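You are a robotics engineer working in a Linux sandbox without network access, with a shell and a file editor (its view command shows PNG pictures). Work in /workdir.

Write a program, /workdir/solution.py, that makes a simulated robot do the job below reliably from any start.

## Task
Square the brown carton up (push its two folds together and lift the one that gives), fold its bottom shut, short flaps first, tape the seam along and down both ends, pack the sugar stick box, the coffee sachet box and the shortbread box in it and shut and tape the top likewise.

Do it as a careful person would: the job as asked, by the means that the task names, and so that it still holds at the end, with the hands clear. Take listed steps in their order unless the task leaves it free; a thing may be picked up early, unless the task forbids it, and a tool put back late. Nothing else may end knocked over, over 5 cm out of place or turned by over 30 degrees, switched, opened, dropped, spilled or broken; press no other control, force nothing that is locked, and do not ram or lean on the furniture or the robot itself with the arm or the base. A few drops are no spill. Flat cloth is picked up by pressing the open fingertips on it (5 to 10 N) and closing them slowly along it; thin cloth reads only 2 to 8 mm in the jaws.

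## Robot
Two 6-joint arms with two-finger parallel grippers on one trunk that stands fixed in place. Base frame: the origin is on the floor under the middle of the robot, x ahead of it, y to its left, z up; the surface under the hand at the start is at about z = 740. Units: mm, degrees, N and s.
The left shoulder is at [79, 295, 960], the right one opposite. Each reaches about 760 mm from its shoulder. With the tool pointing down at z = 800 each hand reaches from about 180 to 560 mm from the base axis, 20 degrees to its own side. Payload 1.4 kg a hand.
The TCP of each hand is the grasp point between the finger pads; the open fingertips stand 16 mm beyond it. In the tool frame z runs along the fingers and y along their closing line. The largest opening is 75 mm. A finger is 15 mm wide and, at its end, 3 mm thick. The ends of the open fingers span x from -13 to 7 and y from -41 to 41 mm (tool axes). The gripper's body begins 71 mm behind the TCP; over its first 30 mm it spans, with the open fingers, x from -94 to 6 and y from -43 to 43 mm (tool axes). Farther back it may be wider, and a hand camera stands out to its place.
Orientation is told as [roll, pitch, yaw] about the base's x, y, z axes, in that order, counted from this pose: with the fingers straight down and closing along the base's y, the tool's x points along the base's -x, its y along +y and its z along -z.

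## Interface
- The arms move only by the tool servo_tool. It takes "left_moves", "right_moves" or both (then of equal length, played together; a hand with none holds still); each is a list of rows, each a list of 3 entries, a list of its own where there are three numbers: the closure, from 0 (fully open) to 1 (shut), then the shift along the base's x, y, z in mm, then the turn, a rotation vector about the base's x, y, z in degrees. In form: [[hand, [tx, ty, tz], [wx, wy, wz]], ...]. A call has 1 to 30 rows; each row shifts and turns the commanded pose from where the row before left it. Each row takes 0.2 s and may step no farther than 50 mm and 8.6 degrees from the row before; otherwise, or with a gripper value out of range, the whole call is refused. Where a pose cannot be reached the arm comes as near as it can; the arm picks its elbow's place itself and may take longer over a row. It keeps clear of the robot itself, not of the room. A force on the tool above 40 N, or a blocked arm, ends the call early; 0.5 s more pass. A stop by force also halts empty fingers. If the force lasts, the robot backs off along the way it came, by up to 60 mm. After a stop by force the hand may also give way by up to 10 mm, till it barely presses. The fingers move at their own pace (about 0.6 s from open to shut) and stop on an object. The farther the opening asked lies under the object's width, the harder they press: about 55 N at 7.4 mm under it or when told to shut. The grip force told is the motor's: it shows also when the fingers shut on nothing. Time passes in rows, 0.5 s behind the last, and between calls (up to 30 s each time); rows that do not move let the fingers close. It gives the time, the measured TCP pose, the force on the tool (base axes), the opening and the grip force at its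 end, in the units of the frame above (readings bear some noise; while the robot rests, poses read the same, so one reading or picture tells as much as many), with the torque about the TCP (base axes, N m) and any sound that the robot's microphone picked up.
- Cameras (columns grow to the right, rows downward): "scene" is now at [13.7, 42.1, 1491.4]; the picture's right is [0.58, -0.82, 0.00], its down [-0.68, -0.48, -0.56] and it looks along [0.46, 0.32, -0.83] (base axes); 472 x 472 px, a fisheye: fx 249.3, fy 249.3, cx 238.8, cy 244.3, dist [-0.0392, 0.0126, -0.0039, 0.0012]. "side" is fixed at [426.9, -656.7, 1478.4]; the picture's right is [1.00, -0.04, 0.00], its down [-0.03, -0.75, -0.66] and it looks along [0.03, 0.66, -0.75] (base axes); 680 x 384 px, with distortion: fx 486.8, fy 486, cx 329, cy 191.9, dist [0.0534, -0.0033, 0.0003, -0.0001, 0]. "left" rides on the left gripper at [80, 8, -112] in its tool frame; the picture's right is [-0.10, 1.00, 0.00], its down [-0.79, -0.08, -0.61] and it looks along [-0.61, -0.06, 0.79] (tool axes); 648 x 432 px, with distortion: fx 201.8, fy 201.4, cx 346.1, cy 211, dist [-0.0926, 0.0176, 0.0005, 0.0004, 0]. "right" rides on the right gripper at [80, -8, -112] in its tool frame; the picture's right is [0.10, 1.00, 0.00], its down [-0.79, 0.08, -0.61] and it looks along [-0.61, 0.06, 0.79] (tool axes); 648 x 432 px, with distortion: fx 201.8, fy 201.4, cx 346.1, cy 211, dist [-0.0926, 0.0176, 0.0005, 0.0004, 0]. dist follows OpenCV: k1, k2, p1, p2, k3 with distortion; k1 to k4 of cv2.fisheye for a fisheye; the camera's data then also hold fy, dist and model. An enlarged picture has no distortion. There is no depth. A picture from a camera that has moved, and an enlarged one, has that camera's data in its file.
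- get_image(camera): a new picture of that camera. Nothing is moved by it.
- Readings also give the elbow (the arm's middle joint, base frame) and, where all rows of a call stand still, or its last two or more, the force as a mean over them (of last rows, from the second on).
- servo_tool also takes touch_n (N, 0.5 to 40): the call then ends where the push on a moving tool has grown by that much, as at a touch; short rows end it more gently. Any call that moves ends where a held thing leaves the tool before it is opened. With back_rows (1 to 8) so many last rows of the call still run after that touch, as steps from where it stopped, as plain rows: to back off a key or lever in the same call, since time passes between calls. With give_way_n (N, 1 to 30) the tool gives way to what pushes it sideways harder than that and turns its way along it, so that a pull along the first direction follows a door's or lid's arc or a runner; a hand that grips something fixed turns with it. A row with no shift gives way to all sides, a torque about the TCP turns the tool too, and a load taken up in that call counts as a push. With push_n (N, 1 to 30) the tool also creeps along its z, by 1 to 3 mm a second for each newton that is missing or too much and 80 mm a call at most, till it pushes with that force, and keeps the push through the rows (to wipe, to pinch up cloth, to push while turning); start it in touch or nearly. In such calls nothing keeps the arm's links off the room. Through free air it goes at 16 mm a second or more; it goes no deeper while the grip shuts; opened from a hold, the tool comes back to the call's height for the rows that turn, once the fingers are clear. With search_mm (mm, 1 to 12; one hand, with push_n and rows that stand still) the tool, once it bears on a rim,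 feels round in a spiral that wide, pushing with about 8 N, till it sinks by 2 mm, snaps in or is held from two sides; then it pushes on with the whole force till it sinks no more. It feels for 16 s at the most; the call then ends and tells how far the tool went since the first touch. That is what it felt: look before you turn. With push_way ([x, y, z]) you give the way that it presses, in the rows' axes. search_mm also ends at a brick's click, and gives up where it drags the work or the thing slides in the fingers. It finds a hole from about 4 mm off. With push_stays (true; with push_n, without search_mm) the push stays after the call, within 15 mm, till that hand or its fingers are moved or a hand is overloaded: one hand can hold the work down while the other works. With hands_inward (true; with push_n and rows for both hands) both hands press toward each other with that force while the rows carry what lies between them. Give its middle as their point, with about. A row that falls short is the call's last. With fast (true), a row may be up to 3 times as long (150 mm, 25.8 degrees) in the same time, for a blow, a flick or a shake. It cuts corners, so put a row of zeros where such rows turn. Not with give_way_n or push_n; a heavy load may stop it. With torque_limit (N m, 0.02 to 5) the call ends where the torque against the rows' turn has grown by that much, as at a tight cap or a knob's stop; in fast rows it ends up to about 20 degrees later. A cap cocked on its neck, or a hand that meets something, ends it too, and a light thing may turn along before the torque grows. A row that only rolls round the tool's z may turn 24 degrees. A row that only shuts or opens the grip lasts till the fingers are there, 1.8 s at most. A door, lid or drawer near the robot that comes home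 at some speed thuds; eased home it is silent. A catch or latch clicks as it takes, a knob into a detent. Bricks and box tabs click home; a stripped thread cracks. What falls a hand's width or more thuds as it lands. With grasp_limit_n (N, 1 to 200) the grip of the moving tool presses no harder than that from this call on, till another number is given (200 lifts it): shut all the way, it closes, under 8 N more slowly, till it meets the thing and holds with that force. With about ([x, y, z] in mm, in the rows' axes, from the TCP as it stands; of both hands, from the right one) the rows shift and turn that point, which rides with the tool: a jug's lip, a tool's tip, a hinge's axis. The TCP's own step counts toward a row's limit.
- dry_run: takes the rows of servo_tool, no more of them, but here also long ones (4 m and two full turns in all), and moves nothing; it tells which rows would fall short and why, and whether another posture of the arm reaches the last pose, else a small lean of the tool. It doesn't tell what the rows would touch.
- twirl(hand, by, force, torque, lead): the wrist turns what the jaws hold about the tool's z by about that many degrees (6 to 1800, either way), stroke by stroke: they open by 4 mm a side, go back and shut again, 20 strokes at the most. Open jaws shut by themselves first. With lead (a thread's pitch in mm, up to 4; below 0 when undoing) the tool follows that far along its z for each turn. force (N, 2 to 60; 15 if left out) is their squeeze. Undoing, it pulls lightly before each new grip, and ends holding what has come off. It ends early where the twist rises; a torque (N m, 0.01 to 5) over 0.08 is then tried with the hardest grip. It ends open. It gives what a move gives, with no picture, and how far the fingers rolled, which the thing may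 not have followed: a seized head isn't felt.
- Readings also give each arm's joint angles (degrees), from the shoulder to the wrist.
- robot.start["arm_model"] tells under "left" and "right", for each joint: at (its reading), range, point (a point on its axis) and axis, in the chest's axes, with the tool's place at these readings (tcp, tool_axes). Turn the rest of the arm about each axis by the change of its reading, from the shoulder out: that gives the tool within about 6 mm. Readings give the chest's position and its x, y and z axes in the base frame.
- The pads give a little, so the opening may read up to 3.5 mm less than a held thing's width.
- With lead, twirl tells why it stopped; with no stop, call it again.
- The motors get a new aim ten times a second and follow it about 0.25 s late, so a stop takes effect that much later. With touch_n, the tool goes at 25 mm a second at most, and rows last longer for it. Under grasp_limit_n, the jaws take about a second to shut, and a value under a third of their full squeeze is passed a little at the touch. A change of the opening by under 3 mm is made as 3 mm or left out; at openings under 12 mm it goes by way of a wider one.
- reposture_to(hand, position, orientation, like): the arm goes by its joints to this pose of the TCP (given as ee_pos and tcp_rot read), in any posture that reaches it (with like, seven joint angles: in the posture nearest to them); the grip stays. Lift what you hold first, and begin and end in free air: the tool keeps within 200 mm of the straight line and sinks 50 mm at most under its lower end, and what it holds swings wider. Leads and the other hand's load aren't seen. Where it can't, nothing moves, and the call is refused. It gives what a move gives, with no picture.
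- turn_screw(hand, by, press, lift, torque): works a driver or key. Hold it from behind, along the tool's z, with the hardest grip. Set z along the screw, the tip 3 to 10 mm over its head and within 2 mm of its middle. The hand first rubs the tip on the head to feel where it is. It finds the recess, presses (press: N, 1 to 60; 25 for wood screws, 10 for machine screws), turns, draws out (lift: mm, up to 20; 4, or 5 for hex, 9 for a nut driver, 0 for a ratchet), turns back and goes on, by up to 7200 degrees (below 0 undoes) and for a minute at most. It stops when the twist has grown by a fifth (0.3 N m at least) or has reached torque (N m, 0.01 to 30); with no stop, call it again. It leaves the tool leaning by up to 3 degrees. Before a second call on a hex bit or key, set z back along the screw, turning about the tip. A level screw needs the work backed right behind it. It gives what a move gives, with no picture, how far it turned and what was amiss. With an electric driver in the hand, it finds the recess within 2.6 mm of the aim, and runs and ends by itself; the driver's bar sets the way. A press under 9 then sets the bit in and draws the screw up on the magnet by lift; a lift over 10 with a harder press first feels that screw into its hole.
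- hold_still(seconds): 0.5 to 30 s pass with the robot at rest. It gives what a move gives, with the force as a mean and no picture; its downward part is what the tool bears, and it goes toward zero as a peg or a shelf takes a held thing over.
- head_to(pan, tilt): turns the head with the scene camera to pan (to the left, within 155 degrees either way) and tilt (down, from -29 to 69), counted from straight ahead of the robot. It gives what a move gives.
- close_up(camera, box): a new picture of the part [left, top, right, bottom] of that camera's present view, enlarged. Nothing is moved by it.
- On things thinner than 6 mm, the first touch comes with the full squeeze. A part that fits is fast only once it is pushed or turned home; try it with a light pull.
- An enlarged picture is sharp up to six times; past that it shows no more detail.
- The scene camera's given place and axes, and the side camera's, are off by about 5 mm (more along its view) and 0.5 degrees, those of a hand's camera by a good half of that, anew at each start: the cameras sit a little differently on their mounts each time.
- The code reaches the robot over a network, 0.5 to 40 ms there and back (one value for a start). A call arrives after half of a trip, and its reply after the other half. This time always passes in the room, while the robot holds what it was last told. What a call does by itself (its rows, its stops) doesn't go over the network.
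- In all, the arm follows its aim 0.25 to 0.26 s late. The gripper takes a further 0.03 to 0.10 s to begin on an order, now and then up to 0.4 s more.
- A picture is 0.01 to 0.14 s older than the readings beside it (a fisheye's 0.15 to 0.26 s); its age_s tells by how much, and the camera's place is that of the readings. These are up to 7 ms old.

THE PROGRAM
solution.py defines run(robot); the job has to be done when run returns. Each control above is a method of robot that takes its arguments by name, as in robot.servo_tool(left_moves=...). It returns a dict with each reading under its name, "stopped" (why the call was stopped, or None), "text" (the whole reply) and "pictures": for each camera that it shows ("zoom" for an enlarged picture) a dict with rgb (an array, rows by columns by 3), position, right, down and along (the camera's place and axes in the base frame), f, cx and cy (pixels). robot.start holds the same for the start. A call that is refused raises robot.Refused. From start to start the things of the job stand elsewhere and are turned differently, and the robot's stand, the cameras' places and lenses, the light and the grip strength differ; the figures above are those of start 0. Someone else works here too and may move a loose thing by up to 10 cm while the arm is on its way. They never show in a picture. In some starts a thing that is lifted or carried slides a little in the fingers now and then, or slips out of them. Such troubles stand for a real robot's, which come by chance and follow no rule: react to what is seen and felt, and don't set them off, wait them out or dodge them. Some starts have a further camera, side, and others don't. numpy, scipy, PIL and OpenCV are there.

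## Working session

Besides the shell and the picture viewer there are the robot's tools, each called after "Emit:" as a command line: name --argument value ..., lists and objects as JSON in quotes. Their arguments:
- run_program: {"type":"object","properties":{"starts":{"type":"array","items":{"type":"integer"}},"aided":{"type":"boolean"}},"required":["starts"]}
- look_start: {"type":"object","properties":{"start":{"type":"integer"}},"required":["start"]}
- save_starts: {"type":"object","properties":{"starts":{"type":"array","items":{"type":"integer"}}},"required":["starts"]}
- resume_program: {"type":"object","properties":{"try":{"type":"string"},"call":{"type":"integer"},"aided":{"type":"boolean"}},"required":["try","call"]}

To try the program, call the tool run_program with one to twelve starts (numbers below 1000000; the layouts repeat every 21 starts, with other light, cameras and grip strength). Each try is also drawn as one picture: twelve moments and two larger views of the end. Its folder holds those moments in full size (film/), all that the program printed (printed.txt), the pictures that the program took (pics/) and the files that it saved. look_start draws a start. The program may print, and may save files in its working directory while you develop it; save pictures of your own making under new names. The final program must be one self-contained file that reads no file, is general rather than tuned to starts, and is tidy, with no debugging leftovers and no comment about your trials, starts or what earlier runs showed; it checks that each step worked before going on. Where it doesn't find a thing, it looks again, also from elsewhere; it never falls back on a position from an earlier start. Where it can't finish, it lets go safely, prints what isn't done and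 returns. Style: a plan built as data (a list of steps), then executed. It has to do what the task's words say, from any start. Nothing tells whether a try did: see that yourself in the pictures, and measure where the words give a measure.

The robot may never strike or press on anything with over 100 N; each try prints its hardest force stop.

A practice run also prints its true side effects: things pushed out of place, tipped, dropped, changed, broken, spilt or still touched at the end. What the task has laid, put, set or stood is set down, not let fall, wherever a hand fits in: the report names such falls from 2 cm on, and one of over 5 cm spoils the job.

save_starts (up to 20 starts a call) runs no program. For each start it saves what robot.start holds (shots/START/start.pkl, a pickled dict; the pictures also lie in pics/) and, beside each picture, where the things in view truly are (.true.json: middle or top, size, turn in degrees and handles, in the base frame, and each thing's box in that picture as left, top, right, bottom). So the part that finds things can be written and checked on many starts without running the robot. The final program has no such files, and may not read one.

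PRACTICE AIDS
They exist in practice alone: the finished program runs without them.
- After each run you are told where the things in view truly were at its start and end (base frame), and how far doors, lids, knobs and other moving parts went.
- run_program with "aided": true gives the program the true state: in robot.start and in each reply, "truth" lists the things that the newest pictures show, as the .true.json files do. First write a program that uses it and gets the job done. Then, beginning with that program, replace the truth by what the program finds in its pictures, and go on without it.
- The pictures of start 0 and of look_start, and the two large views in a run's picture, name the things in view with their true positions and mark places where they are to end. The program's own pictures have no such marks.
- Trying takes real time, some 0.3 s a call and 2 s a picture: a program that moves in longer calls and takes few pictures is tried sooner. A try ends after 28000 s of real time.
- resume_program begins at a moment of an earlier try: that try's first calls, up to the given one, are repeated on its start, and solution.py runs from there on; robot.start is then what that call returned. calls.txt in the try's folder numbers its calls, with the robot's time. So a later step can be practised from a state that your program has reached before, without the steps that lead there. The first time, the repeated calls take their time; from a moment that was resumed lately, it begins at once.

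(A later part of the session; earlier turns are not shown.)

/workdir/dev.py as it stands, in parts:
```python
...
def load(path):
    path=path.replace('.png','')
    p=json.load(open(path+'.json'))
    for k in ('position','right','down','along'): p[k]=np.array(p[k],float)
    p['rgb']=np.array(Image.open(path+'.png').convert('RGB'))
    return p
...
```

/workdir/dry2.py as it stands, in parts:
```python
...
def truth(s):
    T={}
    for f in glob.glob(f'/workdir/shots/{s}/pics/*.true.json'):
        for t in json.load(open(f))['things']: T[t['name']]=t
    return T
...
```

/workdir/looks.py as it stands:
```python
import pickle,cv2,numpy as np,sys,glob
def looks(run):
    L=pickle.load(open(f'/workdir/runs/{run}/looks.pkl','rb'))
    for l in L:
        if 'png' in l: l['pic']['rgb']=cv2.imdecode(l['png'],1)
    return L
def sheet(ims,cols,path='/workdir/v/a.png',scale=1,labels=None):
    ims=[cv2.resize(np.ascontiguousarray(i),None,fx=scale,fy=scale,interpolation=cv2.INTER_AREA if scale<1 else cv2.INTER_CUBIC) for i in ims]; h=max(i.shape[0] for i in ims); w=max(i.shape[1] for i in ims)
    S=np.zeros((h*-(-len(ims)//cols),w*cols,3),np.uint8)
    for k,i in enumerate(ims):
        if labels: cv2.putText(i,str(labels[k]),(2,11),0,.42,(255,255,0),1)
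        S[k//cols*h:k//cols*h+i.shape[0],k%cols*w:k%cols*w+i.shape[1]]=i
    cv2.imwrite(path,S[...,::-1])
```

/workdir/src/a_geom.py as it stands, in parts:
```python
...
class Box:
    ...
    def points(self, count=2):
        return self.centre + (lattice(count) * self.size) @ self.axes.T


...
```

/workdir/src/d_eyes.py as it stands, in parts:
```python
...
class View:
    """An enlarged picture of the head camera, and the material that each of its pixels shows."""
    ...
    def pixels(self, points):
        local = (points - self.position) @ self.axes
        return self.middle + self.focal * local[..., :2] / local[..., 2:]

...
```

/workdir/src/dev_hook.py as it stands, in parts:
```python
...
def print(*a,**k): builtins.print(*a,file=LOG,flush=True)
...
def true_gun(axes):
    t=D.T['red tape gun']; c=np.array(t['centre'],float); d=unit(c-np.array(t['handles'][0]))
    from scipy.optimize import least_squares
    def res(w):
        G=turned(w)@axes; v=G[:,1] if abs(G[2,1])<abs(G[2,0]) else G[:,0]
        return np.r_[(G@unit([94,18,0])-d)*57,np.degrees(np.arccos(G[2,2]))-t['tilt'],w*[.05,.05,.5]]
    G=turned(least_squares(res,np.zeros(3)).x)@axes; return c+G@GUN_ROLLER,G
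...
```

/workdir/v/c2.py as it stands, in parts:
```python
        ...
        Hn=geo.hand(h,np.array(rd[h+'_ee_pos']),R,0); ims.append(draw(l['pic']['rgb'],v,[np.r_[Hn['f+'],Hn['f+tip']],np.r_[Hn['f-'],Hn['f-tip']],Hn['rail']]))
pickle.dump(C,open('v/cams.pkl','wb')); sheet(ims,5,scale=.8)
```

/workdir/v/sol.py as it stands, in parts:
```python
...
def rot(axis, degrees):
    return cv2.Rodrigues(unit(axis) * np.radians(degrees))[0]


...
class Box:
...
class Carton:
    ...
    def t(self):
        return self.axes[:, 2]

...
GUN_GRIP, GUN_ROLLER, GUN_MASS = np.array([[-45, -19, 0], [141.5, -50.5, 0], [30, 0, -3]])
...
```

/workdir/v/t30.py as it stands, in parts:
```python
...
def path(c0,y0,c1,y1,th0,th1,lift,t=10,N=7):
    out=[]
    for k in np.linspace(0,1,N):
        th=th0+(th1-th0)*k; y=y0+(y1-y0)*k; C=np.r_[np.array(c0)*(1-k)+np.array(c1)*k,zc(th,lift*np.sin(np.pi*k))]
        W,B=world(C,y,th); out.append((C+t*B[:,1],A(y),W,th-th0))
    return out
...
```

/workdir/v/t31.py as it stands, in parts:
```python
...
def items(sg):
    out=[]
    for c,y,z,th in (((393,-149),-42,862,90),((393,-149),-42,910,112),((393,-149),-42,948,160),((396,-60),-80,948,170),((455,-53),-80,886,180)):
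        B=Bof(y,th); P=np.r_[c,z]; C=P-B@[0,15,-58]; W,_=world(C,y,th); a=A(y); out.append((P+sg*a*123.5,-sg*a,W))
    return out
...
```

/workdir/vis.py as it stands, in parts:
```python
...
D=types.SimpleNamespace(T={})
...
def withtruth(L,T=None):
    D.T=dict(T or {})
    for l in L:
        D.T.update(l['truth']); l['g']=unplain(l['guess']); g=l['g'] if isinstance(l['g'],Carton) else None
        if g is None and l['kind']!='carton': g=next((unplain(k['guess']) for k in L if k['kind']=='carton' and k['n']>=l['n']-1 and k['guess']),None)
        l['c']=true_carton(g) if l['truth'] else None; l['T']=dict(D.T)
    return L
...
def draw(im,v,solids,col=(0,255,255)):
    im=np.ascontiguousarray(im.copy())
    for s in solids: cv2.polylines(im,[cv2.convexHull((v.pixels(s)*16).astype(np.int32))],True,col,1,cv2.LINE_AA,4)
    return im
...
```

View /workdir/v/a.png

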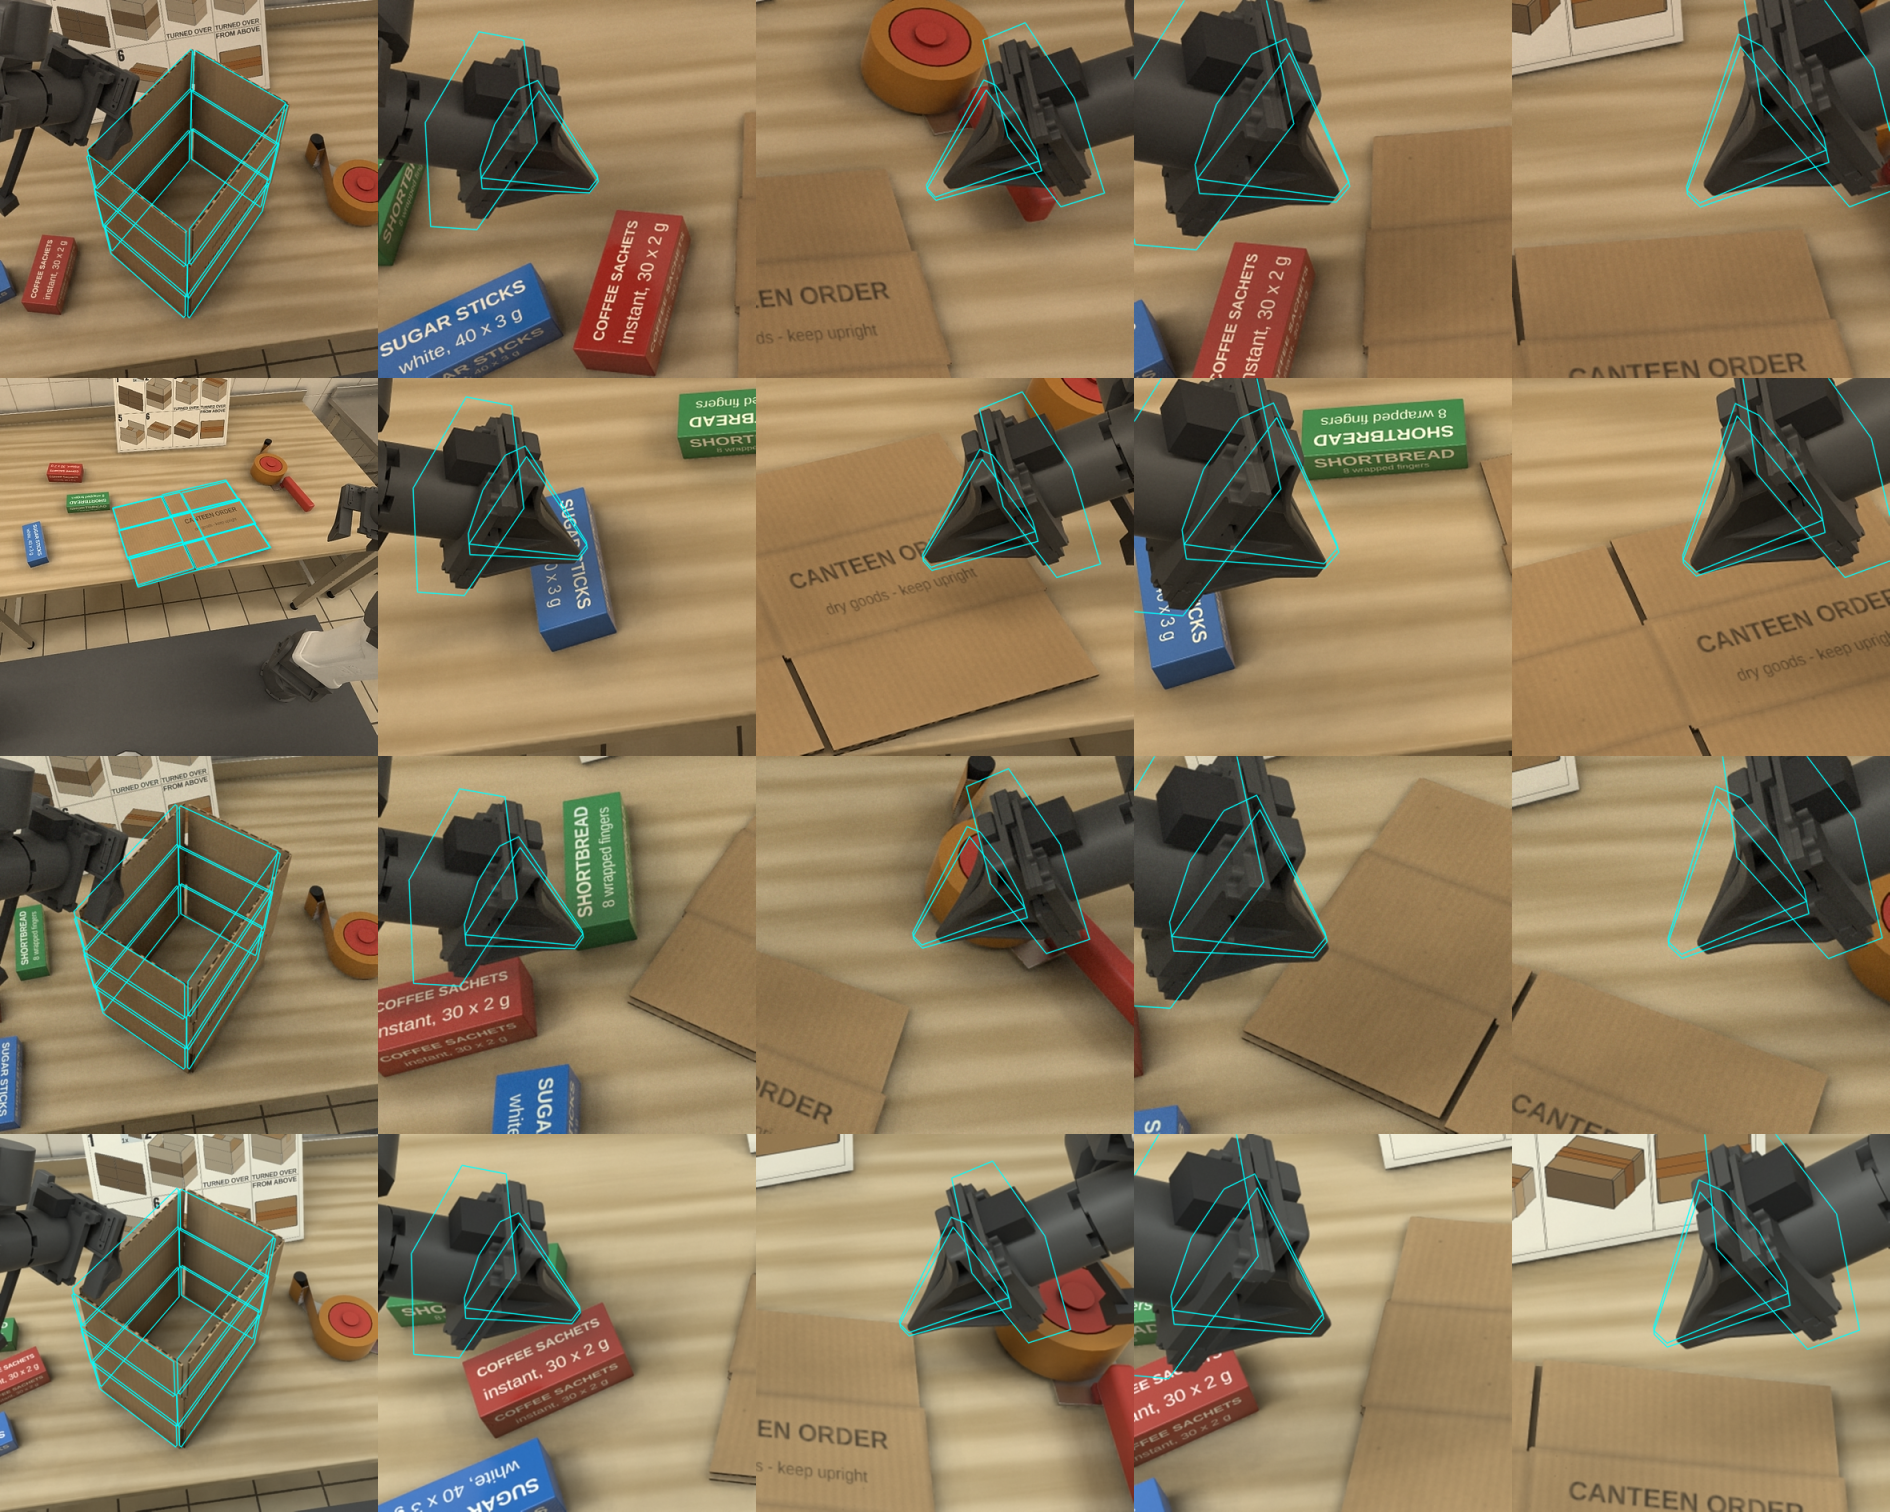

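```bash
cd /workdir; cat > v/c3.py <<'E'
import sys; sys.path.insert(0,'/workdir')
from vis import *
ims=[];lab=[]
for r in ['108_start6','100_start1','102_start1']:
    try: L=looks(r)
    except Exception as e: print(r,e); continue
    print(r,[(l['kind'],l['n']) for l in L])
    for l in L:
        if l['kind'] in('roller','gun') and 'png' in l: ims.append(l['pic']['rgb']); lab.append(f"{r} {l['kind']} {l['n']}")
sheet(ims[:8],4,labels=lab)
E
python3 v/c3.py; cat gun.py | head -30
```

```text
108_start6 [('gun', 154), ('gun', 156), ('carton', 165), ('roller', 166), ('carton', 197), ('carton', 200), ('carton', 207), ('carton', 208), ('carton', 209), ('carton', 212), ('carton', 219), ('goods', 220), ('goods', 222), ('carton', 226), ('goods', 237), ('goods', 239), ('carton', 243), ('goods', 254), ('goods', 256), ('carton', 260)]
100_start1 [('view', 4), ('room', 5), ('carton', 6), ('goods', 7), ('gun', 8), ('goods', 9), ('goods', 10), ('goods', 12), ('goods', 22), ('carton', 23), ('carton', 24), ('carton', 27), ('carton', 31), ('carton', 32), ('carton', 36), ('carton', 54), ('carton', 55), ('carton', 58), ('carton', 65), ('gun', 66), ('gun', 68), ('carton', 74), ('carton', 77), ('gun', 137), ('gun', 139), ('carton', 148), ('roller', 149), ('carton', 182), ('carton', 185), ('carton', 192), ('carton', 193), ('carton', 196)]
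102_start1 [('carton', 193), ('carton', 194), ('carton', 197), ('carton', 204), ('goods', 205), ('goods', 207), ('carton', 211), ('goods', 220), ('goods', 222), ('carton', 226), ('goods', 237), ('goods', 239), ('carton', 243), ('carton', 254), ('carton', 257), ('gun', 317), ('gun', 319), ('carton', 328), ('roller', 329), ('gun', 361), ('gun', 363)]
from bot import *
RG=rot(Y,-40)@frame(-Z,x=-X)      # tool axes in gun frame (u,v,w)
GP=np.array([-42,-19,1.])         # TCP in gun frame
ROL=np.array([141.5,-50.5,1.])
def gunR(s,psi):
    """s draw direction; psi = lean of u from down toward -s"""
    x=np.radians(psi); u=-Z*np.cos(x)-s*np.sin(x); v=-s*np.cos(x)+Z*np.sin(x)
    return np.c_[u,v,np.cross(u,v)]
def gpose(P,s,psi):
    G=gunR(s,psi); return np.asarray(P,float)+G@(GP-ROL),G@RG
def roller(p,R):
    G=R@RG.T; return p+G@(ROL-GP),G
```

View /workdir/v/a.png

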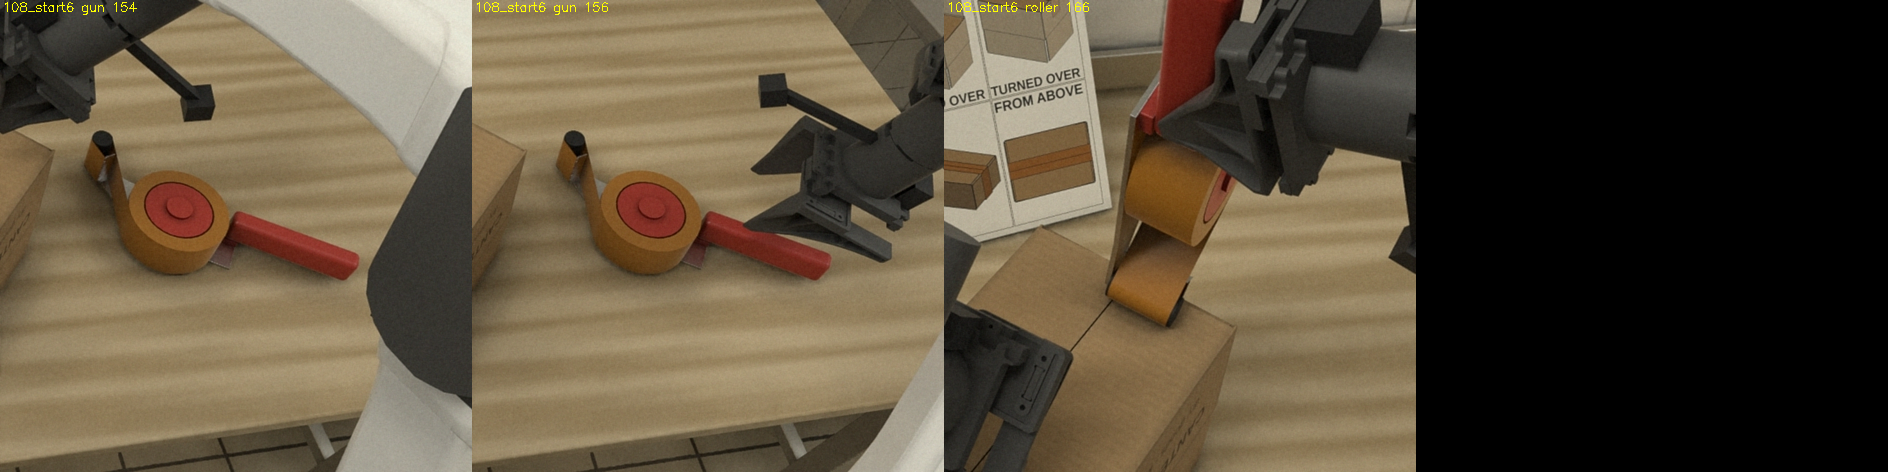

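```bash
cd /workdir; cat > v/c4.py <<'E'
import sys; sys.path.insert(0,'/workdir')
from vis import *
ims=[];lab=[]
for r in ['104_start0','104_start5','104_start6','104_start10']:
    L=looks(r); l=[l for l in L if l['kind']=='room'][0]; ims.append(l['pic']['rgb']); lab.append(r)
    print([k for k in l['truth'] if 'wall' not in k and 'flap' not in k]); print([v for k,v in l['truth'].items() if 'leaf' in k or 'instr' in k])
sheet(ims,4,labels=lab)
for s in range(21):
    T=truth(s); print(s,[(k,t['centre'],t.get('size'),t.get('yaw'),t.get('tilt')) for k,t in T.items() if 'carton' not in k and 'box' not in k])
E
python3 v/c4.py | cut -c1-330
```

```text
['brown carton', 'sugar stick box', 'inside', 'coffee sachet box', 'shortbread box', 'red tape gun']
[]
['brown carton', 'sugar stick box', 'inside', 'coffee sachet box', 'shortbread box']
[]
['sugar stick box', 'inside', 'coffee sachet box', 'shortbread box', 'red tape gun']
[]
['brown carton', 'sugar stick box', 'inside', 'coffee sachet box', 'shortbread box', 'red tape gun']
[]
0 []
1 []
2 []
3 []
4 []
5 []
6 []
7 []
8 []
9 []
10 []
11 [('red tape gun', [540.0, -490.0, 769.0], [307.0, 125.0, 58.0], 9.0, 0)]
12 []
13 []
14 []
15 []
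16 []
17 []
18 []
19 []
20 []
```

View /workdir/v/a.png

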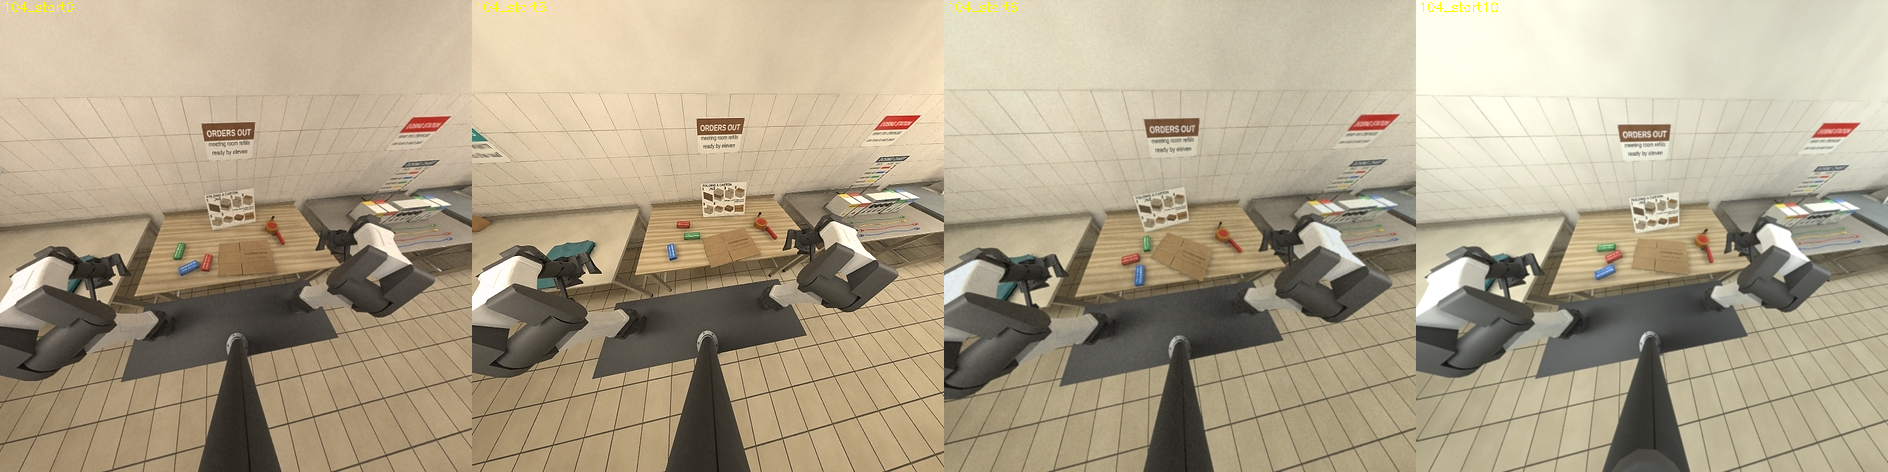

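```bash
cd /workdir; cat > v/c5.py <<'E'
import sys; sys.path.insert(0,'/workdir')
from vis import *
C=pickle.load(open('v/cams.pkl','rb'))
def ring(u,v,r,w=(-24,24)): return np.array([[u+r*c,v+r*s,h] for c,s in map(cos_sin,range(0,360,15)) for h in w])
P=[ring(37,9.5,53),np.r_[ring(141.5,-50.5,12),ring(75,-27,1)],Box(np.array([-88,-19,0]),np.eye(3),np.array([131,20,32])).points()]
ims=[]
for r,ks in (('104_start0',['gun']),('104_start5',['gun']),('108_start6',['gun','roller'])):
    L=withtruth(looks(r)); m,wood=C[r.replace('108','104')]
    for k in ks:
        l=[l for l in L if l['kind']==k and 'red tape gun' in l['T']][0 if r!='104_start0' else -1]; v=View(l['pic'],m,wood); t=l['T']['red tape gun']; D.T=l['T']
        if k=='gun': c,G=np.array(t['centre']),rot(Z,t['yaw'])
        else: p,G=true_gun(l['g'][1]); c=p-G@GUN_ROLLER
        im=draw(l['pic']['rgb'],v,[c+p@G.T for p in P]); px=v.pixels(c).astype(int); h=150 if k=='roller' else 115 if r!='104_start5' else 60
        x0,y0=np.clip(px-h,0,472-2*h); ims.append(cv2.resize(im[y0:y0+2*h,x0:x0+2*h],(480,480),interpolation=cv2.INTER_CUBIC))
        print(r,k,l['pic']['f'],l['pic']['cx'],l['pic']['cy'],{n:(v.tone[tuple(v.pixels(c+G@q).astype(int)[::-1])]-wood[:2]).round(2).tolist() for n,q in dict(handle=[-110,-19,16],hub=[37,30,25],roll=[37,55,24],side=[20,-40,0]).items()})
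sheet(ims,4)
E
python3 v/c5.py | cut -c1-330
```

```text
104_start0 gun 809.2 -66.2 289.0 {'handle': [0.7799999713897705, -0.10999999940395355], 'hub': [0.8500000238418579, -0.10000000149011612], 'roll': [0.25, 0.47999998927116394], 'side': [0.25999999046325684, 0.49000000953674316]}
104_start5 gun 448.3 -27.6 225.0 {'handle': [0.7900000214576721, -0.10999999940395355], 'hub': [0.8199999928474426, -0.09000000357627869], 'roll': [0.25999999046325684, 0.4699999988079071], 'side': [0.27000001072883606, 0.4300000071525574]}
108_start6 gun 759.6 -105.3 163.3 {'handle': [0.8399999737739563, -0.15000000596046448], 'hub': [0.8199999928474426, -0.10999999940395355], 'roll': [0.23999999463558197, 0.47999998927116394], 'side': [0.7799999713897705, -0.10000000149011612]}
108_start6 roller 985.9 85.4 343.4 {'handle': [1.0099999904632568, 0.05999999865889549], 'hub': [-0.11999999731779099, -0.20000000298023224], 'roll': [-0.12999999523162842, -0.12999999523162842], 'side': [0.3100000023841858, 0.7799999713897705]}
```

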